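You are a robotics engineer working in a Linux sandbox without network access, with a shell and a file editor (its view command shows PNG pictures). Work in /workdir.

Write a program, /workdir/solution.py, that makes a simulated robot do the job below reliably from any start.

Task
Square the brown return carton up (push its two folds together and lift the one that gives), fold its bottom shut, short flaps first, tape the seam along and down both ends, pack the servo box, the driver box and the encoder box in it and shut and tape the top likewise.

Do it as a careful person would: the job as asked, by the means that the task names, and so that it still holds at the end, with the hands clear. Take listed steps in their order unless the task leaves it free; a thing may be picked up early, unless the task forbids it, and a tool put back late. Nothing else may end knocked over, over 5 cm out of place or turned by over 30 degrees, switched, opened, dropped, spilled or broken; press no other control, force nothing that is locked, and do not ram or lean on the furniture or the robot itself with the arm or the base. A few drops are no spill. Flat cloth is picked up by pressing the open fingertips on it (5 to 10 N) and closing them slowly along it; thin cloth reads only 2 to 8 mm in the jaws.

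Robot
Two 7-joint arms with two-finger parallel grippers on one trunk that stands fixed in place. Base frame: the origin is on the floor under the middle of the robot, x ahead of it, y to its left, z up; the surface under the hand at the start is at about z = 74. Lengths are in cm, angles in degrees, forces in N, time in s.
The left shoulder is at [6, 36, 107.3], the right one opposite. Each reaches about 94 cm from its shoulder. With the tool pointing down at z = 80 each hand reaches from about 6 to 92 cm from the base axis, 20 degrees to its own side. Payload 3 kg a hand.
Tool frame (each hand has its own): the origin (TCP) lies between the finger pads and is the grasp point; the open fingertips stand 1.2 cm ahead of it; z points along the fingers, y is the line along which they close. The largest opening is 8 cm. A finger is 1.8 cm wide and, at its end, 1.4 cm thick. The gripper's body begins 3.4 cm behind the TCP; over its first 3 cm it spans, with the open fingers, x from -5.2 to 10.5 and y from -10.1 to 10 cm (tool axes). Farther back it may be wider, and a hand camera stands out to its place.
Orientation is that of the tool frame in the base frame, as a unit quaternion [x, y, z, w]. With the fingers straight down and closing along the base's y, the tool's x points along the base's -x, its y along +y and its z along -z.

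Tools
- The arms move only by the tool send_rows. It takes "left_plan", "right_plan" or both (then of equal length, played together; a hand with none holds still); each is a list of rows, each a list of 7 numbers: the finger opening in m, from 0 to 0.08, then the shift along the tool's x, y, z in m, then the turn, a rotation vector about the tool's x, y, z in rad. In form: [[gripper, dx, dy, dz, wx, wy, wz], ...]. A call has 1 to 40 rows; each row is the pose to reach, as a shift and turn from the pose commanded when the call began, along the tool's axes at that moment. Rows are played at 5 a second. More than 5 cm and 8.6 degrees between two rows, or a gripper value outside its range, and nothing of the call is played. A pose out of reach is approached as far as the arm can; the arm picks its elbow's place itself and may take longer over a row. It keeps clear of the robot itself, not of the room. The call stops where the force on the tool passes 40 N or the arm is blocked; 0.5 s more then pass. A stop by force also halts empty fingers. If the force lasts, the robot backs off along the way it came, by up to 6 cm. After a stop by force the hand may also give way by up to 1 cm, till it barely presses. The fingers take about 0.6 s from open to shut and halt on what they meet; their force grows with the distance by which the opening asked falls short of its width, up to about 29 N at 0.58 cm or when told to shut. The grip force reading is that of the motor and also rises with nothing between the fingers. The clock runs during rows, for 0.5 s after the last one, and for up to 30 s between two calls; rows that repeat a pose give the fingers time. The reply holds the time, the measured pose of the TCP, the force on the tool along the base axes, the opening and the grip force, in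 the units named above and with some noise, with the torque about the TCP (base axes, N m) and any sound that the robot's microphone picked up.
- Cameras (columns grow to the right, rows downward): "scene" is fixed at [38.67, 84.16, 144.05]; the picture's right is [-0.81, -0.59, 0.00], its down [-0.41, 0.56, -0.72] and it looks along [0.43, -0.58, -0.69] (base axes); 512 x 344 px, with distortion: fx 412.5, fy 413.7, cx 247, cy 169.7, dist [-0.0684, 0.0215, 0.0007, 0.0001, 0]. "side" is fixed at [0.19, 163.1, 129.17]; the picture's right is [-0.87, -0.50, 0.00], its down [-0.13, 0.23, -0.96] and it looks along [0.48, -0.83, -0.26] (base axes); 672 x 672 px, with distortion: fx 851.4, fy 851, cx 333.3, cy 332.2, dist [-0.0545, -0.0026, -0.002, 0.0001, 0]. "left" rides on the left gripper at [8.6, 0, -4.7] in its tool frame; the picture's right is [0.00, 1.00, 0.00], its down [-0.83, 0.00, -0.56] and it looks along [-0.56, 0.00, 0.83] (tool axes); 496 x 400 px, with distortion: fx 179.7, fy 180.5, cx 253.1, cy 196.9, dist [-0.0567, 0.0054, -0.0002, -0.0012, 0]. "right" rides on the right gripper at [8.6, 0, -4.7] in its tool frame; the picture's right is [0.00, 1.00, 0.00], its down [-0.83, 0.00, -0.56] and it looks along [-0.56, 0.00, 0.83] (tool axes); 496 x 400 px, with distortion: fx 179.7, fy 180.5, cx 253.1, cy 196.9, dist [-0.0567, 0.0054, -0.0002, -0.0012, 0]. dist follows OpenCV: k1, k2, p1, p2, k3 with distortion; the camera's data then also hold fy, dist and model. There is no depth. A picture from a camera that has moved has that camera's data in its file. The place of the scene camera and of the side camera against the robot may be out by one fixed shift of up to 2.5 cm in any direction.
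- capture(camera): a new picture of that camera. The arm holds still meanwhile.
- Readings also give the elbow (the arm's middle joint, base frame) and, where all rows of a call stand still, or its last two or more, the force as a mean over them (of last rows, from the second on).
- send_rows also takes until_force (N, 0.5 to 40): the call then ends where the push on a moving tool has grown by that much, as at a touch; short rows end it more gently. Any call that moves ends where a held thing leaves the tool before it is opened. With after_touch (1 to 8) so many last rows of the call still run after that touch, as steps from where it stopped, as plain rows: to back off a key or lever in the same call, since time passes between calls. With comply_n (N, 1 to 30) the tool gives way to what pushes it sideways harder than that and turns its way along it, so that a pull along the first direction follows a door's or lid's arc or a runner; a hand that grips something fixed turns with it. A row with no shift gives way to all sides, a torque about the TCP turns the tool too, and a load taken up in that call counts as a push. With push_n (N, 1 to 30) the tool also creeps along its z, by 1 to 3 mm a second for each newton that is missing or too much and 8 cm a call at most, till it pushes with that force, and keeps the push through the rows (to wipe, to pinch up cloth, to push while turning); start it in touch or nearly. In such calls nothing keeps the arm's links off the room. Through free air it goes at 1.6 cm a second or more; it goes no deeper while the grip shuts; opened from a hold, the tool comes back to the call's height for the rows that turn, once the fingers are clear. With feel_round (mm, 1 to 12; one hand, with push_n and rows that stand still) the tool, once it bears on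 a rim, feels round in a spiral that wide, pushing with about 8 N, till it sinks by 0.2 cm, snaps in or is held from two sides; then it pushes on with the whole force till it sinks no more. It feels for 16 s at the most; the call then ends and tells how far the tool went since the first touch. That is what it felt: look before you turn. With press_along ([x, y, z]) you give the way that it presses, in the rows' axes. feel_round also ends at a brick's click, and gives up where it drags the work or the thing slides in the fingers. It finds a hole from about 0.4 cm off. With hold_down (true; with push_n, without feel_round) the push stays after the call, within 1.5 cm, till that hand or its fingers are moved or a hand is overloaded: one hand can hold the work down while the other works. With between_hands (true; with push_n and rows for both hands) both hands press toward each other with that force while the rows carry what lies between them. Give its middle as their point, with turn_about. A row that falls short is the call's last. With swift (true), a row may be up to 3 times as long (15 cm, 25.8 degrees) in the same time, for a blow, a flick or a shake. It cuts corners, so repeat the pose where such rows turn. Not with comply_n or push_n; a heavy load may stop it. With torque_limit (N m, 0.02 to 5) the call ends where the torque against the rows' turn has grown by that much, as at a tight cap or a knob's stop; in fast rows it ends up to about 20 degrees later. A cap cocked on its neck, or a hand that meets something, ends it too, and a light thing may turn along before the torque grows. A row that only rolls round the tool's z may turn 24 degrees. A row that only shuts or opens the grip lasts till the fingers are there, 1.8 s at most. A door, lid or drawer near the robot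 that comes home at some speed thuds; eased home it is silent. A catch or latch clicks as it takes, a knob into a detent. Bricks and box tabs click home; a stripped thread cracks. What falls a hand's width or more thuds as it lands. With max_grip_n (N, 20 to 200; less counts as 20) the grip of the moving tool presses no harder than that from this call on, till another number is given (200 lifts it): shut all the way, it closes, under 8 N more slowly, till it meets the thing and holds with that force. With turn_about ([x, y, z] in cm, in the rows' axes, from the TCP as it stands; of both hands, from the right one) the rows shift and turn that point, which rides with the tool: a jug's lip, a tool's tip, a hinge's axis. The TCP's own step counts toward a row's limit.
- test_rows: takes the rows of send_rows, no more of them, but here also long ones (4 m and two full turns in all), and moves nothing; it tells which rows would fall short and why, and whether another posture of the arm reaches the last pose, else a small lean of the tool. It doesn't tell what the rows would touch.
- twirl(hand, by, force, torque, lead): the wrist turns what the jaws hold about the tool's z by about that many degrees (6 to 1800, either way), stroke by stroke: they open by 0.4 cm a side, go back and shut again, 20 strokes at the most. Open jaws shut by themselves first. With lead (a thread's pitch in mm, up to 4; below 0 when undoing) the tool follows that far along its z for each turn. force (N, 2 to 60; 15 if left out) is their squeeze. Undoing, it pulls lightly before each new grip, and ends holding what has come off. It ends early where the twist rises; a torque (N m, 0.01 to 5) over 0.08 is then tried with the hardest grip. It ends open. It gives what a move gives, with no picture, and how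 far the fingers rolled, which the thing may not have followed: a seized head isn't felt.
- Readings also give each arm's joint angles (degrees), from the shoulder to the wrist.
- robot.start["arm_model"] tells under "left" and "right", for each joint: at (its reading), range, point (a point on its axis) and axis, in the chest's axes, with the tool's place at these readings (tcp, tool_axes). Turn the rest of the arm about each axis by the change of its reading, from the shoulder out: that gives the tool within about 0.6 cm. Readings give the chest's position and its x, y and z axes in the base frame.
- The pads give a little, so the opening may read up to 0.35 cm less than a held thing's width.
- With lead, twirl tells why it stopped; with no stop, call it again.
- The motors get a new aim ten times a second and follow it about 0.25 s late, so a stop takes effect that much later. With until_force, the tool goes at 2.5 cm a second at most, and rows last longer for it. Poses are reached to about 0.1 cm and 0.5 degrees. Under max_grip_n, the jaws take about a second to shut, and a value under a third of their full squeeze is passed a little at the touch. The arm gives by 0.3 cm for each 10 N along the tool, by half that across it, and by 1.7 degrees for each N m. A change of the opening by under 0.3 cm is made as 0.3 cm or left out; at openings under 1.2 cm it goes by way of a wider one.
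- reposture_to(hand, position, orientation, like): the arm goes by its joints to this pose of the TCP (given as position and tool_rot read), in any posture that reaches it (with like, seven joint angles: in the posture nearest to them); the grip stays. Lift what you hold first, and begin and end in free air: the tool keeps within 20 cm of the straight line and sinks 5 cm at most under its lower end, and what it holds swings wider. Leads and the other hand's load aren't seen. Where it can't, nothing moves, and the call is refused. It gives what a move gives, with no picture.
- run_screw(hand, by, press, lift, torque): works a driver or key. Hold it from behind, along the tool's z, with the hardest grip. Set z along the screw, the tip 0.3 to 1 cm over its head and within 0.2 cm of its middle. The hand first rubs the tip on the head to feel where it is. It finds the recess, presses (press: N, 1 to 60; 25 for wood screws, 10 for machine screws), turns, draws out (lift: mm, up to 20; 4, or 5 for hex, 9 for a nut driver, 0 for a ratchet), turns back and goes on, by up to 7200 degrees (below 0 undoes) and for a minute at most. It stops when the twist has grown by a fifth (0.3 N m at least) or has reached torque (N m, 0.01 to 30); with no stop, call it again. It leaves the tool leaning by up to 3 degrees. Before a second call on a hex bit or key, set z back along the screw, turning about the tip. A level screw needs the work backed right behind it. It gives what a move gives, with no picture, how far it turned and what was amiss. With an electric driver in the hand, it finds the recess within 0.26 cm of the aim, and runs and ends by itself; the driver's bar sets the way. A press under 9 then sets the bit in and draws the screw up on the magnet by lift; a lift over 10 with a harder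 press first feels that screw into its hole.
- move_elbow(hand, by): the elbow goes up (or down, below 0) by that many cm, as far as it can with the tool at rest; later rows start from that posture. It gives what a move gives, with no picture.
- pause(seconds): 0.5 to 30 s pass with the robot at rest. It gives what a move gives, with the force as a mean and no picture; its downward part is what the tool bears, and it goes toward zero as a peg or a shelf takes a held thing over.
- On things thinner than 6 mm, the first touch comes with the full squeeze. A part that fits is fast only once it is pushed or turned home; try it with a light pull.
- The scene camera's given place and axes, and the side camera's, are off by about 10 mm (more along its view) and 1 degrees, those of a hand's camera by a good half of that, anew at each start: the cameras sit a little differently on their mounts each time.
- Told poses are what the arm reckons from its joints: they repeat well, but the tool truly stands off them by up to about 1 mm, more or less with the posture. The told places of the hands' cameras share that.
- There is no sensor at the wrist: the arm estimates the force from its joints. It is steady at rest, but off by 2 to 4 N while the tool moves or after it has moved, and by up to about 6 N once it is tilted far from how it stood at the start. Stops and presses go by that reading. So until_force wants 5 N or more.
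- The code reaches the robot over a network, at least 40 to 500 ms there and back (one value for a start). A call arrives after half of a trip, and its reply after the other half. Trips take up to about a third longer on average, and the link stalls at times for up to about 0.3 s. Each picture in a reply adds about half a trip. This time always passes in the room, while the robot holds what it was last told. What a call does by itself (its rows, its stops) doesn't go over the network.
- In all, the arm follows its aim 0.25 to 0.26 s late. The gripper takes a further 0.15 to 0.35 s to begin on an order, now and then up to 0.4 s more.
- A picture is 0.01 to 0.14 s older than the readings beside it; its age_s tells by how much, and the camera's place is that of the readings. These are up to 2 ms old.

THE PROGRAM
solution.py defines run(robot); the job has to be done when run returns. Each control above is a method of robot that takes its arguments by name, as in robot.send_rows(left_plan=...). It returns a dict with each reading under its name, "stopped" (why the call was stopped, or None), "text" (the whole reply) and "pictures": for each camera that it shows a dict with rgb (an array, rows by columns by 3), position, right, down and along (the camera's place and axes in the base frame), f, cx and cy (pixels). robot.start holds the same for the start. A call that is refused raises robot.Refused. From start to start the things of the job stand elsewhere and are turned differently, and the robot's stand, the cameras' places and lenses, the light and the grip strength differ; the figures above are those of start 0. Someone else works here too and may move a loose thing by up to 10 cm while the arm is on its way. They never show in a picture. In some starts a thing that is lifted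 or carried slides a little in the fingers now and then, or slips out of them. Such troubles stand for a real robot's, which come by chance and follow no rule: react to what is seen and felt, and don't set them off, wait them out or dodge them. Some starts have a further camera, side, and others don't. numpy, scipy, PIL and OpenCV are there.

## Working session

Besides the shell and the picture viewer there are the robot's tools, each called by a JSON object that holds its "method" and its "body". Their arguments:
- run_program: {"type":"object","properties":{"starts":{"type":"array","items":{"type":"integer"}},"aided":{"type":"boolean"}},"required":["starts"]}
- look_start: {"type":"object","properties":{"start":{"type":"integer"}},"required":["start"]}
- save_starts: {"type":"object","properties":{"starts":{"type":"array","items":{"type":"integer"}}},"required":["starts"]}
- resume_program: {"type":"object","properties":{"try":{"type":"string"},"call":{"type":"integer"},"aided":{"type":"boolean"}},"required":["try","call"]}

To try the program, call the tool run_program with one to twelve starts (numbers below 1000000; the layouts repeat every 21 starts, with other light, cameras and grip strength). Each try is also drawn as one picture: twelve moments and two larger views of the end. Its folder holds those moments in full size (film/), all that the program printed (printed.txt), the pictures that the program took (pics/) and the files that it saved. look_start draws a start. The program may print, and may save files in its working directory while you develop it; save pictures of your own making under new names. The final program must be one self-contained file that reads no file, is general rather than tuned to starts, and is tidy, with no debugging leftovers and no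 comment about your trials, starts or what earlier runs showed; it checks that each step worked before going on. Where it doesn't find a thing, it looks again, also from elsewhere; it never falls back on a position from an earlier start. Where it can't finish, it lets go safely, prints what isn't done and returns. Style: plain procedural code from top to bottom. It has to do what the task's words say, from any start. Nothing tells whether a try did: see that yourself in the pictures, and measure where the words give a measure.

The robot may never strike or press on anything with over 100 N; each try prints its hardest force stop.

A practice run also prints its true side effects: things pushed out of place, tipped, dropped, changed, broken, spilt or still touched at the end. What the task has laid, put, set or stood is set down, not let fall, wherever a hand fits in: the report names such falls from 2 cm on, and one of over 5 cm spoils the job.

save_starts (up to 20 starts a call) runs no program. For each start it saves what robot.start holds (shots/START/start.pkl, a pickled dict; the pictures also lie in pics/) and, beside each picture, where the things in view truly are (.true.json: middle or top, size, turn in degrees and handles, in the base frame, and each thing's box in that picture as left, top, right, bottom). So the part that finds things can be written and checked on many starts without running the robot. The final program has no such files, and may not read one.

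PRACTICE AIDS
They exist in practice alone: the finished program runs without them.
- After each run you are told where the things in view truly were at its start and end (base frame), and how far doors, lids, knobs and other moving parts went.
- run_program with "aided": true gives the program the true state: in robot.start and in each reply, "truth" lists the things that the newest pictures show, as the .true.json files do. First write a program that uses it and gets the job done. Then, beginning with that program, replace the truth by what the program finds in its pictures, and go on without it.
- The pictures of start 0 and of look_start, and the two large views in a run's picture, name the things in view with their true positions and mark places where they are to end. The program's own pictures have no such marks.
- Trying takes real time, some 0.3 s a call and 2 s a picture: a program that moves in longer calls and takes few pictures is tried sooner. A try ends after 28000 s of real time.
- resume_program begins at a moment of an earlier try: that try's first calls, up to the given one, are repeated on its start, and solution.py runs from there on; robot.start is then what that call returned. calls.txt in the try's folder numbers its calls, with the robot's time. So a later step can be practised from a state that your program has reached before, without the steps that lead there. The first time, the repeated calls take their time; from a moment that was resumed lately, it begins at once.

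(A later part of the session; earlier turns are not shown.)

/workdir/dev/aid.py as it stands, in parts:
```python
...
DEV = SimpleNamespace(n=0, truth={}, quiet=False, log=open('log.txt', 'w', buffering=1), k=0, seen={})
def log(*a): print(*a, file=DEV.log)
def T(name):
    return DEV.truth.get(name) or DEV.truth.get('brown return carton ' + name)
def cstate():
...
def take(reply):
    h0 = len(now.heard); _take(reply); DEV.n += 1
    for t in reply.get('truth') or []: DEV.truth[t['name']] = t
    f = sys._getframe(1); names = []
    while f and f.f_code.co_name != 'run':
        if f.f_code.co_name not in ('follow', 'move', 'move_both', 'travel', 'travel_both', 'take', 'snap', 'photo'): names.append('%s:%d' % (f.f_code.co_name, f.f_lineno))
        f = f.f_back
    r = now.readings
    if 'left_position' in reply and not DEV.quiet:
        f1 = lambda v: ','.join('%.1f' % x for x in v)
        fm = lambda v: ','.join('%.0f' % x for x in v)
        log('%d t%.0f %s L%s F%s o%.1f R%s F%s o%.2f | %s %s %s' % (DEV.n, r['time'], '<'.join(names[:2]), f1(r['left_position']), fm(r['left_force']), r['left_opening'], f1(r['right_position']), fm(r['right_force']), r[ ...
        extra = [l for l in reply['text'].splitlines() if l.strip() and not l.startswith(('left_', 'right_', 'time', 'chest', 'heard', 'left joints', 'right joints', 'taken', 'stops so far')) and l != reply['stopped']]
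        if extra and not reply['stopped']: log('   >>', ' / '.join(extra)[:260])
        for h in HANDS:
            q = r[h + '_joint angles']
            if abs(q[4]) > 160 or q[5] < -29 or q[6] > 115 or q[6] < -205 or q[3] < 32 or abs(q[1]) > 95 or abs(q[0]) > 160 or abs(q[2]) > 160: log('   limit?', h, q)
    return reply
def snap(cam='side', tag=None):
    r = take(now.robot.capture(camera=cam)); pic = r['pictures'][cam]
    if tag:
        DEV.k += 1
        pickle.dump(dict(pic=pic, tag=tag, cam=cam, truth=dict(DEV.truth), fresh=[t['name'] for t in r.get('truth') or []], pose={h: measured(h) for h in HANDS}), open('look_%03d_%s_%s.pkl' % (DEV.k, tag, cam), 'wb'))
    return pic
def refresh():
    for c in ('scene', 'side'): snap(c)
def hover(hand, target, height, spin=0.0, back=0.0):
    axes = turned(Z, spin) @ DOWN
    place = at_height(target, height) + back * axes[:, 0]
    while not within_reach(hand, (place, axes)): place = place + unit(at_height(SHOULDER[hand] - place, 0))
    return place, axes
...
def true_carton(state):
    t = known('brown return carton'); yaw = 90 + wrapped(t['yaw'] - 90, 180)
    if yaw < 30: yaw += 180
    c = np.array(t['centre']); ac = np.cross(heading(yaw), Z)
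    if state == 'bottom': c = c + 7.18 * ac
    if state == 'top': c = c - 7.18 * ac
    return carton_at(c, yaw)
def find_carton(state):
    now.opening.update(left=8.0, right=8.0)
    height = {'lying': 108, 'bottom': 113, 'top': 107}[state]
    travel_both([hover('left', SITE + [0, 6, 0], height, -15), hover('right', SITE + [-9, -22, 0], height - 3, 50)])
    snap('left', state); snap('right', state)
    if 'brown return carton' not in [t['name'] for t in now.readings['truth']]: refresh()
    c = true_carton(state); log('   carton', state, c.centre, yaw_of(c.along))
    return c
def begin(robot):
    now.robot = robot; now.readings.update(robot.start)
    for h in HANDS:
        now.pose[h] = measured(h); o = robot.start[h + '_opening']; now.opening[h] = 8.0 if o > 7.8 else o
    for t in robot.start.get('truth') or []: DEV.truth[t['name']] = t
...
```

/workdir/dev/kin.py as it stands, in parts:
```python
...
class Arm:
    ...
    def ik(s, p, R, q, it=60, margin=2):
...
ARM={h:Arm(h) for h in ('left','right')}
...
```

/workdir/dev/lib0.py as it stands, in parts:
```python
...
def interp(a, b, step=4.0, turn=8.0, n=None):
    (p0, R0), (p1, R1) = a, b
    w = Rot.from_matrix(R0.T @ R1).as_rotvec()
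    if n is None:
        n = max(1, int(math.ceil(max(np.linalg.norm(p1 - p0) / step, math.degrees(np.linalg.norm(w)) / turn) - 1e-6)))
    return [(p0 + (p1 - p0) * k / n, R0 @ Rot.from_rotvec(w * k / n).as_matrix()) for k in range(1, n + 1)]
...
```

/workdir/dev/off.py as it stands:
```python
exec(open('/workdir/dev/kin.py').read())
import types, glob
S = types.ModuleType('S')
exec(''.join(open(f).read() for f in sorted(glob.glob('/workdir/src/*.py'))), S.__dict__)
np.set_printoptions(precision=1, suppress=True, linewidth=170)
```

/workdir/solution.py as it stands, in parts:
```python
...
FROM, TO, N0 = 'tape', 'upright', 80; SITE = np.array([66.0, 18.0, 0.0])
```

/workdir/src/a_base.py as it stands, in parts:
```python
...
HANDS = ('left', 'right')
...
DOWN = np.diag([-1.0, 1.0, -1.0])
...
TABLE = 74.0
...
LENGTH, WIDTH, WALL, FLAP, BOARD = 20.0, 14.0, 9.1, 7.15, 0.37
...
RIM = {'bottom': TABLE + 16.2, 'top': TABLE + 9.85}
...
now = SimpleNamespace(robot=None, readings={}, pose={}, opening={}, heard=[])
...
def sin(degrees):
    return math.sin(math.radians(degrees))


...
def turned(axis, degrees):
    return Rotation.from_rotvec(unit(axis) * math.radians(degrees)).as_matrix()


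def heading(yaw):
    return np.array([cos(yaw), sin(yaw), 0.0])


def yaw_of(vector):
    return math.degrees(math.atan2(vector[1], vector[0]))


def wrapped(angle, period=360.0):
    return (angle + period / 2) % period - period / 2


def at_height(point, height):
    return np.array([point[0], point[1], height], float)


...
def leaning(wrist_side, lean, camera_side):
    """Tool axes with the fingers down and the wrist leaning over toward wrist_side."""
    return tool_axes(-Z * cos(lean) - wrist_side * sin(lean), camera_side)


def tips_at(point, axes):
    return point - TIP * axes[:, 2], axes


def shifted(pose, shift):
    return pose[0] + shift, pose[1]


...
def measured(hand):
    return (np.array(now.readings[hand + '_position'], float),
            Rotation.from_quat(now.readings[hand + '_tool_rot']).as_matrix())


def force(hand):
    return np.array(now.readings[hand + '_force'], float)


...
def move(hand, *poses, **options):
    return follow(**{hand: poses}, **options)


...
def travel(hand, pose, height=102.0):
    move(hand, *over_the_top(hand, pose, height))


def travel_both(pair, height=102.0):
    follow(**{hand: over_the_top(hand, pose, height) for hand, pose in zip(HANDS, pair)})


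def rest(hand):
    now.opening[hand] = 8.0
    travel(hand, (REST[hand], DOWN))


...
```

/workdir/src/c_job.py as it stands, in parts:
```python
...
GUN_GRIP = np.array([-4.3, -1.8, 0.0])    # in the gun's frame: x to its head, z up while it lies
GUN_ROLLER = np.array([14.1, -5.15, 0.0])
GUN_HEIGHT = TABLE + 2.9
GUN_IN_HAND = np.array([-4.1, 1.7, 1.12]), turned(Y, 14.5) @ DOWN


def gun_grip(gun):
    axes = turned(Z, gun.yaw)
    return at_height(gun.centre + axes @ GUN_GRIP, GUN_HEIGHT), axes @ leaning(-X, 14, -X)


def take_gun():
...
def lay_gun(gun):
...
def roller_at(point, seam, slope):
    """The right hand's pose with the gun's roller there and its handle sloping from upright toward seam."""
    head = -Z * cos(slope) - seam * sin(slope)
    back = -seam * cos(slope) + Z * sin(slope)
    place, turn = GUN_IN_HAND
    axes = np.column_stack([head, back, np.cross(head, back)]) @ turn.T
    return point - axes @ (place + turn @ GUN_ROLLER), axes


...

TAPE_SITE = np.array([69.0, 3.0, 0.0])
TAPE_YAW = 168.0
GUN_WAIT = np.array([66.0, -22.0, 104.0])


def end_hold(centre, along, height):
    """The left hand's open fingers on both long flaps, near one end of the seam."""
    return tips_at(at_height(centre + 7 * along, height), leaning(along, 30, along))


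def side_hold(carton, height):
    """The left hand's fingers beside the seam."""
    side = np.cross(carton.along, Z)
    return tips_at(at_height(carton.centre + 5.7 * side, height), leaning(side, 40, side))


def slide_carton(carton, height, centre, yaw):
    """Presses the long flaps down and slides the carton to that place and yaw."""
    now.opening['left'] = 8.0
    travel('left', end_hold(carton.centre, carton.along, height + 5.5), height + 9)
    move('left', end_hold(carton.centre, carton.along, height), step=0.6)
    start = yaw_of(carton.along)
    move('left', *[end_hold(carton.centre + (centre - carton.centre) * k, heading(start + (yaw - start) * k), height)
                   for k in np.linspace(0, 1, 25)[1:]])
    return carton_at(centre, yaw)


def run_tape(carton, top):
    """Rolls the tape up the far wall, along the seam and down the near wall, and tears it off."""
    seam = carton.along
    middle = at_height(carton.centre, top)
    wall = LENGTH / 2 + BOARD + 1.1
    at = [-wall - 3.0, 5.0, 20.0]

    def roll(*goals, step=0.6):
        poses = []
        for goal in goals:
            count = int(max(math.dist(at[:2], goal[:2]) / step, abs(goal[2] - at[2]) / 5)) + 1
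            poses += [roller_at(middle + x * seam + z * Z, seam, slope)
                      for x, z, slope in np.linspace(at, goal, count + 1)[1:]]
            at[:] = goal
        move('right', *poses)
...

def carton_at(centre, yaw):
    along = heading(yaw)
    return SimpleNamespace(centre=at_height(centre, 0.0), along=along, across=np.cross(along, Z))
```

```bash
cd /workdir; cat > /tmp/t2.py <<'E'
exec(open('/workdir/dev/off.py').read())
A=ARM['right']; wall=11.47
def test(site,yaw,top):
    seam=S.heading(yaw); mid=np.array([*site,top])
    P=lambda x,z,sl:S.roller_at(mid+x*seam+z*S.Z,seam,sl)
    q0=A.ik(*P(0,1,10),np.array([13,22,12,102,96,47,48.]))[0]
    q=q0; far=None
    for sl in (0,-10,-15,-20,-25,-30,-35,-40):
        ok=True
        for x,z in ((-wall-1.2,-6.2),(-wall,1.0)):
            q,e,a=A.ik(*P(x,z,sl),q,it=30); ok&=e<.1 and a<.3 and q[3]>38
        if not ok: break
        far=sl
    q=q0; worst=0; q5=0; q4=0
    for w in [(10,.8,10),(wall,1,35),(wall+.9,1,58),(wall+.9,-1.3,82),(wall-.6,-3.3,85),(wall-.6,-7,85),(wall+4,-7,85),(wall+9.4,-7,85)]:
        q,e,a=A.ik(*P(*w),q,it=25); worst=max(worst,e+.3*a); q5=max(q5,q[4]); q4=max(q4,q[3])
    return far,worst,q5,q4
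for yaw in (150,160,170,180):
    for y in (-4,3,10,17):
        print(yaw,y,' | '.join('x%d far %s err %.1f q5 %.0f'%(x,*test((x,y),yaw,87.5)[:3]) for x in (63,66,69)))
E
time python3 /tmp/t2.py
```

```text
150 -4 x63 far -40 err 16.2 q5 162 | x66 far -40 err 14.6 q5 162 | x69 far -35 err 12.6 q5 162
150 3 x63 far -40 err 20.1 q5 162 | x66 far -40 err 18.1 q5 162 | x69 far -35 err 16.1 q5 162
150 10 x63 far -40 err 23.7 q5 162 | x66 far -40 err 22.2 q5 162 | x69 far -25 err 20.2 q5 162
150 17 x63 far -40 err 28.0 q5 162 | x66 far -30 err 30.1 q5 162 | x69 far -15 err 32.1 q5 162
160 -4 x63 far -40 err 9.0 q5 162 | x66 far -30 err 6.5 q5 162 | x69 far -20 err 4.3 q5 162
160 3 x63 far -35 err 10.9 q5 162 | x66 far -25 err 8.6 q5 162 | x69 far -15 err 6.8 q5 162
160 10 x63 far -30 err 13.3 q5 162 | x66 far -20 err 11.0 q5 162 | x69 far -10 err 8.8 q5 162
160 17 x63 far -20 err 16.0 q5 162 | x66 far -10 err 13.6 q5 162 | x69 far 0 err 11.3 q5 162
170 -4 x63 far -25 err 0.0 q5 159 | x66 far -15 err 0.0 q5 155 | x69 far 0 err 0.0 q5 151
170 3 x63 far -20 err 2.5 q5 162 | x66 far -10 err 0.2 q5 162 | x69 far 0 err 0.0 q5 159
170 10 x63 far -15 err 4.9 q5 162 | x66 far 0 err 3.0 q5 162 | x69 far None err 1.1 q5 162
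170 17 x63 far 0 err 6.3 q5 162 | x66 far None err 4.7 q5 162 | x69 far None err 3.0 q5 162
180 -4 x63 far -10 err 0.0 q5 134 | x66 far 0 err 0.0 q5 131 | x69 far None err 0.0 q5 129
180 3 x63 far -10 err 0.0 q5 146 | x66 far 0 err 0.0 q5 142 | x69 far None err 0.0 q5 139
180 10 x63 far 0 err 0.0 q5 153 | x66 far None err 0.0 q5 150 | x69 far None err 0.0 q5 146
180 17 x63 far None err 0.0 q5 159 | x66 far None err 0.0 q5 155 | x69 far None err 0.0 q5 151
real	0m5.046s
user	0m5.158s
sys	0m0.062s
```

```bash
cd /workdir; cat > dev/r3.py <<'E'
def run(robot):
    begin(robot); DEV.n = 93; now.opening['right'] = 0.0
    refresh(); carton = true_carton('bottom'); top = 90.57
    seam = carton.along; side = np.cross(seam, Z); middle = at_height(carton.centre, top); wall = 11.47
    log('carton', carton.centre, yaw_of(seam))
    at = [-wall - 3.0, 5.0, 20.0, 0.0]
    def roll(*goals, step=0.6):
        poses = []
        for goal in goals:
            goal = list(goal) + [0.0] * (4 - len(goal))
            count = int(max(math.dist(at[:2], goal[:2]) / step, abs(goal[2] - at[2]) / 5)) + 1
            poses += [roller_at(middle + x * seam + z * Z + w * side, seam, slope) for x, z, slope, w in np.linspace(at, goal, count + 1)[1:]]
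            at[:] = goal
        h = len(now.heard); move('right', *poses); F = force('right'); M = np.array(now.readings['right_moment'])
        print('x %.2f z %.1f s %.0f w %.1f | Fs %.1f Fw %.1f Fz %.1f Mw %.2f op %.2f' % (*at, F @ seam, F @ side, F[2], M @ side, now.readings['right_opening']), now.heard[h:], cstate()[:24])
    move('right', roller_at(middle + at[0] * seam + at[1] * Z, seam, at[2]), step=3, turn=6)
    S = -3
    roll((-wall - 2.0, 0, S), (-wall - 1.2, -6.2, S), step=1.5)
    roll((-wall - 0.5, -6.2, S))
    for d in (-0.2, 0.0, 0.15, 0.3, 0.45, 0.6, 0.8):
        h = len(now.heard)
        roll((-wall + d, -6.2, S))
        roll((-wall + d, -4.7, S), (-wall + d, -6.2, S))
        if now.heard[h:]: break
    roll((-wall + d, -0.5, S)); 
    roll((-wall + d - 0.1, 1.0, S), (-wall + 0.7, 1.9, S), (-9.3, 1.9, 5))
    for z in (1.5, 1.3, 1.1, 0.9): roll((-9.3, z, 5))
    roll((-7, z, 5))
    for w, x in ((3.0, -5), (2.4, -4.5), (1.8, -4), (1.2, -3.5)):
        roll((at[0], 1.8, 5, at[3]), (x, 1.8, 5, w)); roll((x, z, 5, w), (x + 2.4, z, 5, w))
    refresh(); snap('left')
E
dev/mk r3
```

```text
(no output)
```

{"method": "resume_program", "body": {"try": "042_start6", "call": 93, "aided": true}}

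```text
start 6: the program ran to its end; ended at 299 s after 37 calls; force stops 0; side effects: pk carton back bottom is still touched; pk carton front bottom is still touched; pk gun is still touched; picture: runs/043_start6/film.png
truly, at the start (base frame, cm): brown return carton middle [73.8, 34.0, 74.2], turned -99.0 degrees; servo box middle [65.6, 67.5, 76.1], turned 174.0 degrees; brown return carton inside top [69.9, 34.6, 81.3], turned -99.0 degrees; driver box middle [84.7, 67.3, 75.5], turned -116.0 degrees; encoder box middle [74.3, -18.6, 75.7], turned 60.0 degrees; brown return carton right bottom flap middle [63.5, 18.5, 74.4], turned to -0.0 degrees (shut 90.0, open 0.0); brown return carton back bottom flap middle [63.5, 21.5, 75.1], turned to 0.0 degrees (shut 90.0, open 0.0); brown return carton back wall middle [71.6, 20.2, 75.1], turned to 178.0 degrees (shut 90.0, open 0.0); brown return carton back top flap middle [79.6, 18.9, 75.1], turned to 0.0 degrees (shut 90.0, open 0.0); brown return carton front bottom flap middle [65.8, 35.3, 74.2], turned to 0.0 degrees (shut 90.0, open 0.0); red tape gun middle [82.2, -1.8, 76.9], turned 3.0 degrees; brown return carton left bottom flap middle [66.6, 38.2, 74.8], turned to 0.0 degrees (shut 90.0, open 0.0)
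truly, at the end (base frame, cm): brown return carton middle [67.0, -4.6, 85.6], turned -18.0 degrees; servo box middle [65.6, 67.5, 76.1], turned 174.0 degrees; brown return carton inside top [69.2, 2.2, 89.6], turned -18.0 degrees; driver box middle [84.7, 67.3, 75.5], turned -116.0 degrees; encoder box middle [63.0, -18.4, 75.7], turned 0.0 degrees; brown return carton left bottom flap middle [62.7, 4.5, 89.8], turned to 90.0 degrees (shut 90.0, open 0.0); brown return carton left wall middle [59.2, 5.4, 85.6], turned to 92.3 degrees (shut 90.0, open 0.0); red tape gun middle [74.5, 1.6, 106.1], turned 9.0 degrees; brown return carton back bottom flap middle [69.8, 5.8, 90.2], turned to 90.3 degrees (shut 90.0, open 0.0); brown return carton front bottom flap middle [68.1, -1.2, 90.2], turned to 90.0 degrees (shut 90.0, open 0.0); brown return carton back wall middle [70.8, 9.2, 85.6], turned to 87.7 degrees (shut 90.0, open 0.0); brown return carton left top flap middle [59.2, 5.5, 77.9], turned to 0.0 degrees (shut 90.0, open 0.0); brown return carton back top flap middle [70.9, 9.3, 77.5], turned to -0.5 degrees (shut 90.0, open 0.0)
truly, parts that move: brown return carton right bottom flap turns from 90 (shut) to 0 (open) degrees: -0 at the start, -0 to 90 on the way, 90 at the end; brown return carton back bottom flap turns from 90 (shut) to 0 (open) degrees: 0 at the start, 0 to 90.3 on the way, 90.3 at the end; brown return carton back wall turns from 90 (shut) to 0 (open) degrees: 178 at the start, 87.6 to 178 on the way, 87.7 at the end; brown return carton back top flap turns from 90 (shut) to 0 (open) degrees: 0 at the start, -2.2 to 1.5 on the way, -0.5 at the end; brown return carton front bottom flap turns from 90 (shut) to 0 (open) degrees: 0 at the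 start, 0 to 90.3 on the way, 90 at the end; brown return carton left bottom flap turns from 90 (shut) to 0 (open) degrees: 0 at the start, 0 to 90 on the way, 90 at the end; brown return carton left wall turns from 90 (shut) to 0 (open) degrees: 89.7 at the start, 89.7 to 92.5 on the way, 92.3 at the end; brown return carton right wall turns from 90 (shut) to 0 (open) degrees: 89.7 at the start, 89.7 to 92.5 on the way, 92.4 at the end
2.21 [] C66.9,-4.8,85.6 y-18 t90
x -11.47 z -6.2 s -3 w 0.0 | Fs 2.4 Fw -2.1 Fz -0.5 Mw 0.38 op 2.21 [] C66.9,-4.8,85.6 y-18 t90
x -11.32 z -6.2 s -3 w 0.0 | Fs 2.6 Fw -3.1 Fz -2.1 Mw 0.29 op 2.21 [] C66.9,-4.8,85.6 y-18 t90
x -11.32 z -6.2 s -3 w 0.0 | Fs 1.9 Fw -4.1 Fz -1.5 Mw 0.35 op 2.21 [] C66.9,-4.8,85.6 y-18 t90
x -11.17 z -6.2 s -3 w 0.0 | Fs 1.5 Fw -4.2 Fz -1.7 Mw 0.36 op 2.21 [] C66.9,-4.8,85.6 y-18 t90
x -11.17 z -6.2 s -3 w 0.0 | Fs 0.5 Fw -3.5 Fz -2.7 Mw 0.22 op 2.21 [] C66.9,-4.8,85.6 y-18 t90
x -11.02 z -6.2 s -3 w 0.0 | Fs -0.2 Fw -2.9 Fz -3.3 Mw 0.12 op 2.21 [] C66.9,-4.8,85.6 y-18 t90
x -11.02 z -6.2 s -3 w 0.0 | Fs -0.6 Fw -1.8 Fz -1.9 Mw 0.38 op 2.21 [] C66.9,-4.8,85.6 y-18 t90
x -10.87 z -6.2 s -3 w 0.0 | Fs -2.1 Fw -1.9 Fz -2.7 Mw 0.16 op 2.21 [] C66.9,-4.8,85.6 y-18 t90
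x -10.87 z -6.2 s -3 w 0.0 | Fs -1.8 Fw -3.3 Fz -3.0 Mw -0.00 op 2.21 [] C66.9,-4.8,85.6 y-18 t90
x -10.67 z -6.2 s -3 w 0.0 | Fs -3.9 Fw -2.9 Fz -4.3 Mw -0.13 op 2.21 [] C66.9,-4.8,85.6 y-18 t90
x -10.67 z -6.2 s -3 w 0.0 | Fs -2.4 Fw -2.9 Fz -0.8 Mw -0.22 op 2.21 [] C66.9,-4.8,85.6 y-18 t90
x -10.67 z -0.5 s -3 w 0.0 | Fs -2.1 Fw -1.7 Fz -2.6 Mw -0.31 op 2.21 [] C66.9,-4.8,85.6 y-18 t90
x -9.30 z 1.9 s 5 w 0.0 | Fs 0.8 Fw -2.4 Fz -1.3 Mw 0.34 op 2.21 [] C66.9,-4.7,85.6 y-18 t90
x -9.30 z 1.5 s 5 w 0.0 | Fs 1.2 Fw -1.8 Fz 1.3 Mw 0.39 op 2.21 [] C66.9,-4.7,85.6 y-18 t90
x -9.30 z 1.3 s 5 w 0.0 | Fs 1.6 Fw -0.8 Fz 0.8 Mw 0.42 op 2.21 [] C66.9,-4.7,85.6 y-18 t90
x -9.30 z 1.1 s 5 w 0.0 | Fs 1.0 Fw -1.0 Fz 3.2 Mw 0.41 op 2.21 ['rip'] C66.9,-4.7,85.6 y-18 t90
x -9.30 z 0.9 s 5 w 0.0 | Fs 0.8 Fw -1.6 Fz 5.2 Mw 0.32 op 2.21 [] C66.9,-4.7,85.6 y-18 t90
x -7.00 z 0.9 s 5 w 0.0 | Fs 1.3 Fw -3.6 Fz 6.0 Mw 0.37 op 2.21 ['rip'] C66.9,-4.7,85.6 y-18 t90
x -5.00 z 1.8 s 5 w 3.0 | Fs 2.6 Fw -3.3 Fz -3.1 Mw 0.22 op 2.21 [] C67.0,-4.6,85.6 y-18 t90
x -2.60 z 0.9 s 5 w 3.0 | Fs 0.8 Fw -2.2 Fz 3.4 Mw 0.15 op 2.21 [] C67.0,-4.6,85.6 y-18 t90
x -4.50 z 1.8 s 5 w 2.4 | Fs 1.4 Fw -1.7 Fz -1.8 Mw 0.32 op 2.21 [] C67.0,-4.6,85.6 y-18 t90
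x -2.10 z 0.9 s 5 w 2.4 | Fs -0.4 Fw -2.9 Fz 5.2 Mw 0.30 op 2.21 [] C67.0,-4.6,85.6 y-18 t90
x -4.00 z 1.8 s 5 w 1.8 | Fs 1.2 Fw -1.6 Fz -1.7 Mw 0.47 op 2.21 [] C67.0,-4.6,85.6 y-18 t90
x -1.60 z 0.9 s 5 w 1.8 | Fs 0.5 Fw -1.9 Fz 5.7 Mw 0.22 op 2.21 [] C67.0,-4.6,85.6 y-18 t90
x -3.50 z 1.8 s 5 w 1.2 | Fs 2.4 Fw 0.0 Fz -1.5 Mw 0.28 op 2.21 [] C67.0,-4.6,85.6 y-18 t90
x -1.10 z 0.9 s 5 w 1.2 | Fs -0.1 Fw -2.6 Fz 4.6 Mw 0.27 op 2.21 [] C67.0,-4.6,85.6 y-18 t90
```

```bash
cd /workdir; python3 - <<'E'
s=open('dev/r3.py').read()
i=s.index('    S = -3'); 
s=s[:i]+'''    roll((-wall - 2.0, 0, -3), (-wall - 1.2, -6.2, -3), step=1.5, say=False)
    for S in (-8, -12, -16):
        h = len(now.heard)
        roll((-wall - 0.3, -6.2, S), say=False)
        roll((-wall + 0.75, -6.2, S), (-wall + 0.75, -4.7, S), (-wall + 0.75, -6.2, S))
        if now.heard[h:]: break
    d = 0.75
    roll((-wall + d, -0.5, S)); 
    roll((-wall + d - 0.1, 1.0, S), (-wall + 0.7, 1.9, S), (-9.3, 1.9, 5))
    z = 0.85
    roll((-9.3, z, 5), (-7, z, 5))
    for w in (2.6, 2.0, 1.5, 1.0, 0.5, 0):
        h = len(now.heard)
        roll((at[0], 1.8, 5, at[3]), (-7, 1.8, 5, w), say=False); roll((-7, z, 5, w), (-4.0, z, 5, w))
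        if now.heard[h:]: break
    for w in (-2.6, -2.0, -1.5, -1.0, -0.5, 0):
        h = len(now.heard)
        roll((at[0], 1.8, 5, at[3]), (-4, 1.8, 5, w), say=False); roll((-4, z, 5, w), (-1.0, z, 5, w))
        if now.heard[h:]: break
    refresh(); g = T('red tape gun'); print('gun lateral', (np.array(g['centre']) - middle) @ side, (np.array(g['handles'][0]) - middle) @ side, at)
'''
s=s.replace("def roll(*goals, step=0.6):","def roll(*goals, step=0.6, say=True):").replace("        print('x %.2f","        if say: print('x %.2f").replace(", cstate()[:24])",")")
open('dev/r3.py','w').write(s)
E
dev/mk r3
```

```text
(no output)
```

{"method": "resume_program", "body": {"try": "042_start6", "call": 93, "aided": true}}

```text
start 6: the program ran to its end; ended at 298 s after 29 calls; force stops 0; side effects: pk carton back bottom is still touched; pk carton front bottom is still touched; pk gun is still touched; picture: runs/044_start6/film.png
truly, at the start (base frame, cm): brown return carton middle [73.8, 34.0, 74.2], turned -99.0 degrees; servo box middle [65.6, 67.5, 76.1], turned 174.0 degrees; brown return carton inside top [69.9, 34.6, 81.3], turned -99.0 degrees; driver box middle [84.7, 67.3, 75.5], turned -116.0 degrees; encoder box middle [74.3, -18.6, 75.7], turned 60.0 degrees; brown return carton right bottom flap middle [63.5, 18.5, 74.4], turned to -0.0 degrees (shut 90.0, open 0.0); brown return carton back bottom flap middle [63.5, 21.5, 75.1], turned to 0.0 degrees (shut 90.0, open 0.0); brown return carton back wall middle [71.6, 20.2, 75.1], turned to 178.0 degrees (shut 90.0, open 0.0); brown return carton back top flap middle [79.6, 18.9, 75.1], turned to 0.0 degrees (shut 90.0, open 0.0); brown return carton front bottom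 flap middle [65.8, 35.3, 74.2], turned to 0.0 degrees (shut 90.0, open 0.0); red tape gun middle [82.2, -1.8, 76.9], turned 3.0 degrees; brown return carton left bottom flap middle [66.6, 38.2, 74.8], turned to 0.0 degrees (shut 90.0, open 0.0)
truly, at the end (base frame, cm): brown return carton middle [67.0, -4.6, 85.6], turned -18.0 degrees; servo box middle [65.6, 67.5, 76.1], turned 174.0 degrees; brown return carton inside top [69.2, 2.2, 89.6], turned -18.0 degrees; driver box middle [84.7, 67.3, 75.5], turned -116.0 degrees; encoder box middle [63.0, -18.4, 75.7], turned 0.0 degrees; brown return carton left bottom flap middle [62.7, 4.5, 89.8], turned to 90.0 degrees (shut 90.0, open 0.0); brown return carton left wall middle [59.3, 5.4, 85.6], turned to 92.4 degrees (shut 90.0, open 0.0); red tape gun middle [73.3, -1.3, 106.1], turned 11.0 degrees; brown return carton back bottom flap middle [69.8, 5.8, 90.2], turned to 89.9 degrees (shut 90.0, open 0.0); brown return carton front bottom flap middle [68.1, -1.2, 90.2], turned to 90.3 degrees (shut 90.0, open 0.0); brown return carton back wall middle [70.9, 9.3, 85.6], turned to 87.6 degrees (shut 90.0, open 0.0); brown return carton left top flap middle [59.3, 5.5, 77.9], turned to 0.0 degrees (shut 90.0, open 0.0); brown return carton right bottom flap middle [75.2, 0.2, 89.8], turned to 90.0 degrees (shut 90.0, open 0.0); brown return carton back top flap middle [70.9, 9.2, 77.5], turned to 0.4 degrees (shut 90.0, open 0.0); brown return carton right wall middle [78.7, -0.8, 85.6], turned to 92.4 degrees (shut 90.0, open 0.0)
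truly, parts that move: brown return carton right bottom flap turns from 90 (shut) to 0 (open) degrees: -0 at the start, -0 to 90 on the way, 90 at the end; brown return carton back bottom flap turns from 90 (shut) to 0 (open) degrees: 0 at the start, 0 to 90.3 on the way, 89.9 at the end; brown return carton back wall turns from 90 (shut) to 0 (open) degrees: 178 at the start, 87.6 to 178 on the way, 87.6 at the end; brown return carton back top flap turns from 90 (shut) to 0 (open) degrees: 0 at the start, -2.2 to 0.5 on the way, 0.4 at the end; brown return carton front bottom flap turns from 90 (shut) to 0 (open) degrees: 0 at the start, 0 to 90.3 on the way, 90.3 at the end; brown return carton left bottom flap turns from 90 (shut) to 0 (open) degrees: 0 at the start, 0 to 90 on the way, 90 at the end; brown return carton left wall turns from 90 (shut) to 0 (open) degrees: 92.5 at the start, 92.3 to 92.5 on the way, 92.4 at the end; brown return carton left top flap turns from 90 (shut) to 0 (open) degrees: 0 at the start, 0 to 0 on the way, 0 at the end
x -10.72 z -6.2 s -8 w 0.0 | Fs -1.7 Fw -4.6 Fz 0.8 Mw -0.23 op 2.21 []
x -10.72 z -6.2 s -12 w 0.0 | Fs -0.8 Fw -1.4 Fz -0.5 Mw -0.13 op 2.21 []
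x -10.72 z -6.2 s -16 w 0.0 | Fs -1.6 Fw -1.3 Fz -0.7 Mw -0.37 op 2.21 []
x -10.72 z -0.5 s -16 w 0.0 | Fs -2.3 Fw -3.8 Fz -4.1 Mw -0.21 op 2.21 []
x -9.30 z 1.9 s 5 w 0.0 | Fs 0.2 Fw -2.0 Fz -0.8 Mw 0.50 op 2.21 []
x -7.00 z 0.8 s 5 w 0.0 | Fs -0.9 Fw -0.8 Fz 5.0 Mw 0.43 op 2.21 ['rip']
x -4.00 z 0.8 s 5 w 2.6 | Fs 0.7 Fw -3.2 Fz 5.7 Mw 0.25 op 2.21 []
x -4.00 z 0.8 s 5 w 2.0 | Fs -0.5 Fw -0.3 Fz 4.5 Mw 0.33 op 2.21 []
x -4.00 z 0.8 s 5 w 1.5 | Fs -0.1 Fw -2.4 Fz 5.9 Mw 0.30 op 2.21 []
x -4.00 z 0.8 s 5 w 1.0 | Fs -1.2 Fw -2.2 Fz 5.6 Mw 0.34 op 2.21 []
x -4.00 z 0.8 s 5 w 0.5 | Fs 1.0 Fw -2.7 Fz 6.0 Mw 0.28 op 2.21 ['rip']
x -1.00 z 0.8 s 5 w -2.6 | Fs 0.2 Fw -2.9 Fz 6.4 Mw 0.30 op 2.21 []
x -1.00 z 0.8 s 5 w -2.0 | Fs 0.4 Fw -3.1 Fz 5.0 Mw 0.41 op 2.21 ['rip']
gun lateral -1.7870487968765911 -2.2227617527797556 [-1.0, 0.85, 5, -2.0]
```

```bash
cd /workdir; python3 - <<'E'
s=open('dev/r3.py').read()
i=s.index('    roll((-wall - 2.0, 0, -3)'); 
s=s[:i]+'''    W = -0.7; S = -3
    snap('right', 'held')
    roll((-wall - 2.0, 0, S, W), (-wall - 1.2, -6.2, S, W), step=1.5, say=False)
    roll((-wall - 0.3, -6.2, S, W))
    for d in (0.7, 0.85, 1.0, 1.15, 1.3, 1.5, 1.7):
        h = len(now.heard)
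        roll((-wall + d, -6.2, S, W))
        if now.heard[h:]: break
    for z in (-4.7, -3.2, -1.7, -0.5): roll((-wall + d, z, S, W))
    for d2 in (0.3, 0.6, 0.9): roll((-wall + d + d2, -0.5, S, W)); snap('right', 'held')
    roll((-wall - 0.3, -0.5, S, W))
    refresh(); g = T('red tape gun'); print('gun lateral', (np.array(g['centre']) - middle) @ side, (np.array(g['handles'][0]) - middle) @ side, at)
    p, R = measured('right'); print(R.T @ (np.array(g['centre']) - p), R.T @ (np.array(g['handles'][0]) - p), cstate()[:30])
'''
open('dev/r3.py','w').write(s)
E
dev/mk r3
```

```text
(no output)
```

{"method": "resume_program", "body": {"try": "042_start6", "call": 93, "aided": true}}

```text
start 6: the program ran to its end; ended at 268 s after 26 calls; force stops 0; side effects: pk carton back bottom is still touched; pk carton front bottom is still touched; pk gun is still touched; picture: runs/045_start6/film.png
truly, at the start (base frame, cm): brown return carton middle [73.8, 34.0, 74.2], turned -99.0 degrees; servo box middle [65.6, 67.5, 76.1], turned 174.0 degrees; brown return carton inside top [69.9, 34.6, 81.3], turned -99.0 degrees; driver box middle [84.7, 67.3, 75.5], turned -116.0 degrees; encoder box middle [74.3, -18.6, 75.7], turned 60.0 degrees; brown return carton right bottom flap middle [63.5, 18.5, 74.4], turned to -0.0 degrees (shut 90.0, open 0.0); brown return carton back bottom flap middle [63.5, 21.5, 75.1], turned to 0.0 degrees (shut 90.0, open 0.0); brown return carton back wall middle [71.6, 20.2, 75.1], turned to 178.0 degrees (shut 90.0, open 0.0); brown return carton back top flap middle [79.6, 18.9, 75.1], turned to 0.0 degrees (shut 90.0, open 0.0); brown return carton front bottom flap middle [65.8, 35.3, 74.2],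 turned to 0.0 degrees (shut 90.0, open 0.0); red tape gun middle [82.2, -1.8, 76.9], turned 3.0 degrees; brown return carton left bottom flap middle [66.6, 38.2, 74.8], turned to 0.0 degrees (shut 90.0, open 0.0)
truly, at the end (base frame, cm): brown return carton middle [66.9, -4.8, 85.6], turned -19.0 degrees; servo box middle [65.6, 67.5, 76.1], turned 174.0 degrees; brown return carton inside top [69.2, 2.0, 89.6], turned -19.0 degrees; driver box middle [84.7, 67.3, 75.5], turned -116.0 degrees; encoder box middle [63.0, -18.4, 75.7], turned 0.0 degrees; brown return carton left bottom flap middle [62.6, 4.4, 89.8], turned to 89.5 degrees (shut 90.0, open 0.0); brown return carton left wall middle [59.2, 5.4, 85.6], turned to 92.6 degrees (shut 90.0, open 0.0); red tape gun middle [85.8, -4.3, 103.7], turned 122.0 degrees; brown return carton back bottom flap middle [69.7, 5.6, 90.7], turned to 82.4 degrees (shut 90.0, open 0.0); brown return carton front bottom flap middle [68.0, -1.5, 90.6], turned to 82.4 degrees (shut 90.0, open 0.0); brown return carton back wall middle [70.9, 9.0, 85.6], turned to 87.4 degrees (shut 90.0, open 0.0); brown return carton right bottom flap middle [75.1, -0.2, 89.8], turned to 89.5 degrees (shut 90.0, open 0.0); brown return carton left top flap middle [59.2, 5.4, 77.9], turned to 0.0 degrees (shut 90.0, open 0.0); brown return carton back top flap middle [70.9, 9.1, 77.5], turned to -1.6 degrees (shut 90.0, open 0.0); brown return carton right wall middle [78.5, -1.2, 85.6], turned to 92.6 degrees (shut 90.0, open 0.0)
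truly, parts that move: brown return carton right bottom flap turns from 90 (shut) to 0 (open) degrees: -0 at the start, -0 to 89.5 on the way, 89.5 at the end; brown return carton back bottom flap turns from 90 (shut) to 0 (open) degrees: 0 at the start, 0 to 82.7 on the way, 82.4 at the end; brown return carton back wall turns from 90 (shut) to 0 (open) degrees: 178 at the start, 87.4 to 178 on the way, 87.4 at the end; brown return carton back top flap turns from 90 (shut) to 0 (open) degrees: 0 at the start, -2.2 to 0 on the way, -1.6 at the end; brown return carton front bottom flap turns from 90 (shut) to 0 (open) degrees: 0 at the start, 0 to 82.6 on the way, 82.4 at the end; brown return carton left bottom flap turns from 90 (shut) to 0 (open) degrees: 0 at the start, 0 to 89.5 on the way, 89.5 at the end; brown return carton left wall turns from 90 (shut) to 0 (open) degrees: 92.5 at the start, 92.4 to 92.6 on the way, 92.6 at the end; brown return carton left top flap turns from 90 (shut) to 0 (open) degrees: 0 at the start, 0 to 0 on the way, 0 at the end
x -11.77 z -6.2 s -3 w -0.7 | Fs 0.7 Fw -2.2 Fz -2.3 Mw 0.28 op 2.21 []
x -10.77 z -6.2 s -3 w -0.7 | Fs -2.0 Fw -2.6 Fz -2.1 Mw -0.09 op 2.21 []
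x -10.62 z -6.2 s -3 w -0.7 | Fs -3.1 Fw -1.6 Fz -2.3 Mw -0.27 op 2.21 []
x -10.47 z -6.2 s -3 w -0.7 | Fs -2.4 Fw -1.3 Fz -2.5 Mw -0.35 op 2.21 []
x -10.32 z -6.2 s -3 w -0.7 | Fs -3.3 Fw -0.8 Fz -1.5 Mw -0.41 op 2.21 []
x -10.17 z -6.2 s -3 w -0.7 | Fs -3.4 Fw -0.7 Fz -0.5 Mw -0.39 op 2.21 []
x -9.97 z -6.2 s -3 w -0.7 | Fs -3.2 Fw -1.4 Fz -2.2 Mw -0.51 op 2.22 []
x -9.77 z -6.2 s -3 w -0.7 | Fs -3.8 Fw -2.3 Fz -2.6 Mw -0.61 op 2.24 []
x -9.77 z -4.7 s -3 w -0.7 | Fs -3.5 Fw -0.7 Fz -1.7 Mw -0.54 op 2.24 ['rip']
x -9.77 z -3.2 s -3 w -0.7 | Fs -3.8 Fw -3.1 Fz -2.4 Mw -0.43 op 2.24 ['rip']
x -9.77 z -1.7 s -3 w -0.7 | Fs -3.5 Fw -3.9 Fz -3.7 Mw -0.30 op 2.24 ['rip']
x -9.77 z -0.5 s -3 w -0.7 | Fs -2.6 Fw -4.9 Fz -2.9 Mw -0.63 op 2.24 []
x -9.47 z -0.5 s -3 w -0.7 | Fs -4.6 Fw -2.6 Fz -1.3 Mw -0.70 op 2.26 []
x -9.17 z -0.5 s -3 w -0.7 | Fs -4.6 Fw -1.2 Fz -1.8 Mw -0.66 op 2.27 []
x -8.87 z -0.5 s -3 w -0.7 | Fs -5.4 Fw -1.9 Fz -2.1 Mw -0.60 op 2.32 []
x -11.77 z -0.5 s -3 w -0.7 | Fs 2.2 Fw -2.6 Fz -1.9 Mw 0.15 op 2.21 []
gun lateral -0.5540025929600844 -0.9772411937543871 [-11.770000000000001, -0.5, -3, -0.7]
[-4.27  1.77  1.3 ] [ 4.64  0.   -1.45] C66.9,-4.8,85.6 y-19 t90 bb=82
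```

```bash
cd /workdir
python3 - <<'E'
s=open('/workdir/src/c_job.py').read()
s=s.replace('''GUN_ROLLER = np.array([14.1, -5.15, 0.0])
GUN_HEIGHT = TABLE + 2.9
GUN_IN_HAND = np.array([-4.1, 1.7, 1.12]), turned(Y, 14.5) @ DOWN
''','''GUN_ROLLER = np.array([14.15, -5.15, 0.0])
GUN_HEIGHT = TABLE + 2.9
GUN_IN_HAND = turned(Y, 17.5) @ DOWN    # the gun's weight swings its handle up against the camera
''').replace("leaning(-X, 14, -X)","leaning(-X, 16.5, -X)")
s=s.replace('''    place, turn = GUN_IN_HAND
    axes = np.column_stack([head, back, np.cross(head, back)]) @ turn.T
    return point - axes @ (place + turn @ GUN_ROLLER), axes
''','''    gun_axes = np.column_stack([head, back, np.cross(head, back)])
    return point - gun_axes @ (GUN_ROLLER - GUN_GRIP), gun_axes @ GUN_IN_HAND.T
''')
i=s.index('TAPE_SITE = '); j=s.index('def carton_at')
s=s[:i]+'''TAPE_YAW = 168.0
GUN_WAIT = np.array([66.0, -24.0, 104.0])


def end_hold(carton, height):
    """The left hand's open fingers on both long flaps, near one end of the seam."""
    return tips_at(at_height(carton.centre + 7 * carton.along, height), leaning(carton.along, 30, carton.along))


def side_hold(carton, height):
    """The left hand's fingers beside the seam."""
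    return tips_at(at_height(carton.centre + 5.7 * carton.across, height), leaning(carton.across, 40, carton.across))


def press_flaps(carton, top):
    now.opening['left'] = 8.0
    travel('left', end_hold(carton, top + 5.5), top + 9)
    move('left', end_hold(carton, top + 0.1), step=0.6)


def lift_off():
    move('left', shifted(now.pose['left'], 6 * Z), step=1.2)


def slide_carton(carton, top, centre, yaw):
    """Presses the long flaps down and slides the carton to that place and yaw."""
    press_flaps(carton, top)
    turn = wrapped(yaw - carton.yaw) * 1.07
    move('left', *[end_hold(carton_at(carton.centre + (centre - carton.centre) * k, carton.yaw + turn * k), top + 0.1)
                   for k in np.linspace(0, 1, 25)[1:]])
    lift_off()


def run_tape(carton, top):
    """Rolls the tape up the far wall, along the seam and down the near wall, and tears it off."""
    wall = LENGTH / 2 + BOARD + 1.1
    at = np.array([-wall - 3.0, 5.0, 20.0, 0.0])    # along the seam, over the top, slope, beside the seam

    def pose(x, z, slope, aside):
        yaw = np.interp(x, [-9, 9], [min(carton.yaw, 164), max(carton.yaw, 173)])
        return roller_at(at_height(carton.centre + x * carton.along + aside * carton.across, top + z),
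                         heading(yaw), slope)

    def roll(*goals, step=0.7):
        poses = []
        for goal in goals:
            goal = np.r_[goal, at[len(goal):]]
            count = int(max(math.dist(at[:2], goal[:2]) / step, abs(goal[2] - at[2]) / 5)) + 1
            poses += [pose(*point) for point in np.linspace(at, goal, count + 1)[1:]]
            at[:] = goal
        move('right', *poses)

    def lay(points, inward):
        """Presses along the points; where no tape is heard to unroll, again, deeper or to one side."""
        points = np.array([(*point, at[3]) for point in points])
        inward, aside = np.array([*inward, 0, 0]), np.array([0, 0, 0, 1])
        for i in range(len(points) - 1):
            for change in (0, 0.35 * inward, 0.35 * inward + 1.2 * aside, 0.35 * inward - 1.2 * aside):
                start, end = points[i:i + 2] + change
                if not np.allclose(at, start):
                    roll(at - (1.2 if i or np.any(change) else 0) * inward, start - 1.2 * inward, step=1.2)
                now.heard.clear()
                roll(start, end)
                if 'rip' in now.heard:
                    points += change
                    break

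    move('right', pose(*at), step=3, turn=6)
    roll((-wall - 2.0, 0.0, -5), (-wall - 1.2, -6.3, -5), step=1.5)
    lay([(-wall + 1.6, z, -5) for z in (-6.3, -3.5, -0.6)], (1, 0))
    roll((-wall + 0.5, -0.3, -5), (-wall + 0.4, 1.0, -5), (-wall + 0.7, 1.9, 0), (-9.5, 1.9, 5))
    lay([(x, 0.75, 7) for x in (-9.5, -6.5, -3.5)], (0, -1))
    hold = side_hold(carton, top + 0.15)
    move('left', shifted(now.pose['left'], 3 * Z + carton.along), step=1.5)
    move('left', shifted(now.pose['left'], 3 * Z + 10 * carton.across), shifted(hold, 4 * Z + 2 * carton.across),
         shifted(hold, Z))
    move('left', hold, step=0.3)
    lay([(x, at[1], slope) for x, slope in ((-3.5, 7), (1.0, 10), (5.5, 10), (10.0, 10))], (0, -1))
    roll((11.3, 1.6, 15), (wall + 0.9, 1.0, 58), (wall + 0.9, -1.3, 84), step=1)
    lay([(wall - 0.65, z, slope) for z, slope in ((-1.3, 84), (-4.0, 88), (-7.0, 88))], (-1, 0))
    roll((wall + 3, -6.5, 88), (wall + 7, 2.0, 80), (wall + 5, 8.0, 60), step=1.5)


def tape_seam(end, site, park):
    top = RIM[end] + BOARD
    tape_site = np.array([max(site[0], 64.0), -1.0, 0.0])
    carton = find_carton(end, site)
    take_gun()
    move('right', shifted(now.pose['right'], 3 * Z), step=0.5)
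    move('right', (GUN_WAIT, now.pose['right'][1]), step=2.5)
    lying = now.pose['right']
    slide_carton(carton, top, tape_site, TAPE_YAW)
    carton = find_carton(end, tape_site, ['left'])
    press_flaps(carton, top)
    run_tape(carton, top)
    move('right', shifted(now.pose['right'], 3 * Z - 18 * Y), lying, step=3, turn=6)
    lift_off()
    slide_carton(find_carton(end, tape_site, ['left']), top, site, 90.0)
    rest('left')
    lay_gun(park)


'''+s[j:]
s=s.replace("return SimpleNamespace(centre=at_height(centre, 0.0), along=along,","return SimpleNamespace(centre=at_height(centre, 0.0), yaw=yaw, along=along,")
for st in ('lying','bottom'): s=s.replace("find_carton('%s')"%st,"find_carton('%s', site)"%st)
open('/workdir/src/c_job.py','w').write(s)
s=open('/workdir/dev/aid.py').read()
i=s.index('def find_carton'); j=s.index('def begin')
s=s[:i]+'''def find_carton(state, near=None, hands=HANDS):
    near = SITE if near is None else near
    height = {'lying': 108, 'bottom': 113, 'top': 107}[state]
    now.opening['left'] = 8.0
    if len(hands) == 2:
        now.opening['right'] = 8.0
        travel_both([hover('left', near + [0, 6, 0], height, -15), hover('right', near + [-9, -22, 0], height - 3, 50)])
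        snap('left', state); snap('right', state)
    else:
        travel('left', hover('left', near + [0, 0, 0], height, -15)); snap('left', state)
        travel('left', hover('left', near + [-12, 12, 0], height - 4, -45)); snap('left', state)
    if 'brown return carton' not in [t['name'] for t in now.readings['truth']]: refresh()
    c = true_carton(state); log('   carton', state, c.centre, c.yaw)
    return c
'''+s[j:]
s=s.replace("    if state == 'top': c = c - 7.18 * ac\n","    if state == 'top': c = c - 7.18 * ac\n    if state != 'lying': c = np.array(T('inside')['centre'] if 'centre' in T('inside') else T('inside')['top'])\n")
s=s.replace("h0 = len(now.heard); _take","h0 = len(now.heard); _take")
open('/workdir/dev/aid.py','w').write(s)
import json,glob
for t in json.load(open('/workdir/shots/6/pics/000_scene.true.json' if glob.glob('/workdir/shots/6/pics/000_scene.true.json') else glob.glob('/workdir/shots/6/**/*scene*.true.json',recursive=True)[0])):
    if 'inside' in str(t): print(t)
E
dev/go tape upright 80
```

```text
(no output)
```

```bash
cd /workdir; python3 - <<'E'
import pickle
d=pickle.load(open('runs/042_start6/look_001_bottom_left.pkl','rb'))
for k,v in d['truth'].items():
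    if any(w in k for w in ('inside','gun','leaf','servo')) or k=='brown return carton': print(v)
E
```

```text
{'name': 'brown return carton', 'centre': [59.1, 18.3, 85.6], 'size': [20.0, 9.1, 0.4], 'yaw': -91.0, 'tilt': 90, 'foot_top_z': [81.1, 90.2]}
{'name': 'servo box', 'centre': [65.6, 67.5, 76.1], 'size': [10.5, 5.2, 4.2], 'yaw': 174.0, 'tilt': 0, 'foot_top_z': [74.0, 78.2]}
{'name': 'brown return carton inside', 'top': [66.3, 18.2, 89.6], 'size': [18.8, 12.8], 'yaw': -91.0}
```

```bash
cd /workdir; python3 - <<'E'
s=open('/workdir/dev/aid.py').read()
i=s.index("    if state != 'lying': c = np.array(T('inside')"); j=s.index('\n',i)
s=s[:i]+"    if state != 'lying': c = c - heading(t['yaw']) * 7 * sin(T('left wall')['now'] - 90)"+s[j:]
open('/workdir/dev/aid.py','w').write(s)
E
dev/go tape upright 80
```

```text
(no output)
```

{"method": "resume_program", "body": {"try": "041_start6", "call": 80, "aided": true}}

```text
start 6: the program ran to its end; ended at 380 s after 76 calls; force stops 0; side effects: pk carton back bottom is still touched; pk gun is still touched; picture: runs/046_start6/film.png
truly, at the start (base frame, cm): brown return carton middle [73.8, 34.0, 74.2], turned -99.0 degrees; servo box middle [65.6, 67.5, 76.1], turned 174.0 degrees; brown return carton inside top [69.9, 34.6, 81.3], turned -99.0 degrees; driver box middle [84.7, 67.3, 75.5], turned -116.0 degrees; encoder box middle [74.3, -18.6, 75.7], turned 60.0 degrees; brown return carton right bottom flap middle [63.5, 18.5, 74.4], turned to -0.0 degrees (shut 90.0, open 0.0); brown return carton back bottom flap middle [63.5, 21.5, 75.1], turned to 0.0 degrees (shut 90.0, open 0.0); brown return carton back wall middle [71.6, 20.2, 75.1], turned to 178.0 degrees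 (shut 90.0, open 0.0); brown return carton back top flap middle [79.6, 18.9, 75.1], turned to 0.0 degrees (shut 90.0, open 0.0); brown return carton front bottom flap middle [65.8, 35.3, 74.2], turned to 0.0 degrees (shut 90.0, open 0.0); red tape gun middle [82.2, -1.8, 76.9], turned 3.0 degrees; brown return carton left bottom flap middle [66.6, 38.2, 74.8], turned to 0.0 degrees (shut 90.0, open 0.0)
truly, at the end (base frame, cm): brown return carton middle [68.2, -6.8, 85.6], turned 7.0 degrees; servo box middle [65.6, 67.5, 76.1], turned 174.0 degrees; brown return carton inside top [67.3, 0.3, 89.6], turned 7.0 degrees; driver box middle [84.7, 67.3, 75.5], turned -116.0 degrees; encoder box middle [63.0, -18.4, 75.7], turned 0.0 degrees; brown return carton back bottom flap middle [67.3, 3.9, 90.2], turned to 90.2 degrees (shut 90.0, open 0.0); brown return carton back wall middle [66.9, 7.5, 85.6], turned to 92.3 degrees (shut 90.0, open 0.0); red tape gun middle [55.2, -21.1, 109.3], turned -15.0 degrees; brown return carton right bottom flap middle [74.1, 1.3, 89.8], turned to 89.9 degrees (shut 90.0, open 0.0); brown return carton left bottom flap middle [61.0, -0.7, 89.8], turned to 89.9 degrees (shut 90.0, open 0.0); brown return carton front bottom flap middle [67.7, -3.3, 90.2], turned to 90.2 degrees (shut 90.0, open 0.0); brown return carton right wall middle [77.6, 1.6, 85.6], turned to 87.7 degrees (shut 90.0, open 0.0); brown return carton left wall middle [57.4, -1.0, 85.6], turned to 87.7 degrees (shut 90.0, open 0.0); brown return carton back top flap middle [66.9, 7.5, 77.5], turned to -0.5 degrees (shut 90.0, open 0.0); brown return carton right top flap middle [77.6, 1.6, 77.9], turned to -0.0 degrees (shut 90.0, open 0.0); brown return carton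 left top flap middle [57.4, -1.0, 77.9], turned to 0.0 degrees (shut 90.0, open 0.0)
truly, parts that move: brown return carton right bottom flap turns from 90 (shut) to 0 (open) degrees: -0 at the start, -0 to 90 on the way, 89.9 at the end; brown return carton back bottom flap turns from 90 (shut) to 0 (open) degrees: 0 at the start, 0 to 90.3 on the way, 90.2 at the end; brown return carton back wall turns from 90 (shut) to 0 (open) degrees: 178 at the start, 89.8 to 178 on the way, 92.3 at the end; brown return carton back top flap turns from 90 (shut) to 0 (open) degrees: 0 at the start, -1.9 to 1.5 on the way, -0.5 at the end; brown return carton front bottom flap turns from 90 (shut) to 0 (open) degrees: 0 at the start, 0 to 90.3 on the way, 90.2 at the end; brown return carton left bottom flap turns from 90 (shut) to 0 (open) degrees: 0 at the start, 0 to 90 on the way, 89.9 at the end; brown return carton left wall turns from 90 (shut) to 0 (open) degrees: 89.7 at the start, 87.7 to 90.2 on the way, 87.7 at the end; brown return carton right wall turns from 90 (shut) to 0 (open) degrees: 89.7 at the start, 87.7 to 90.2 on the way, 87.7 at the end
TROUBLE the right hand fell short of its place
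```

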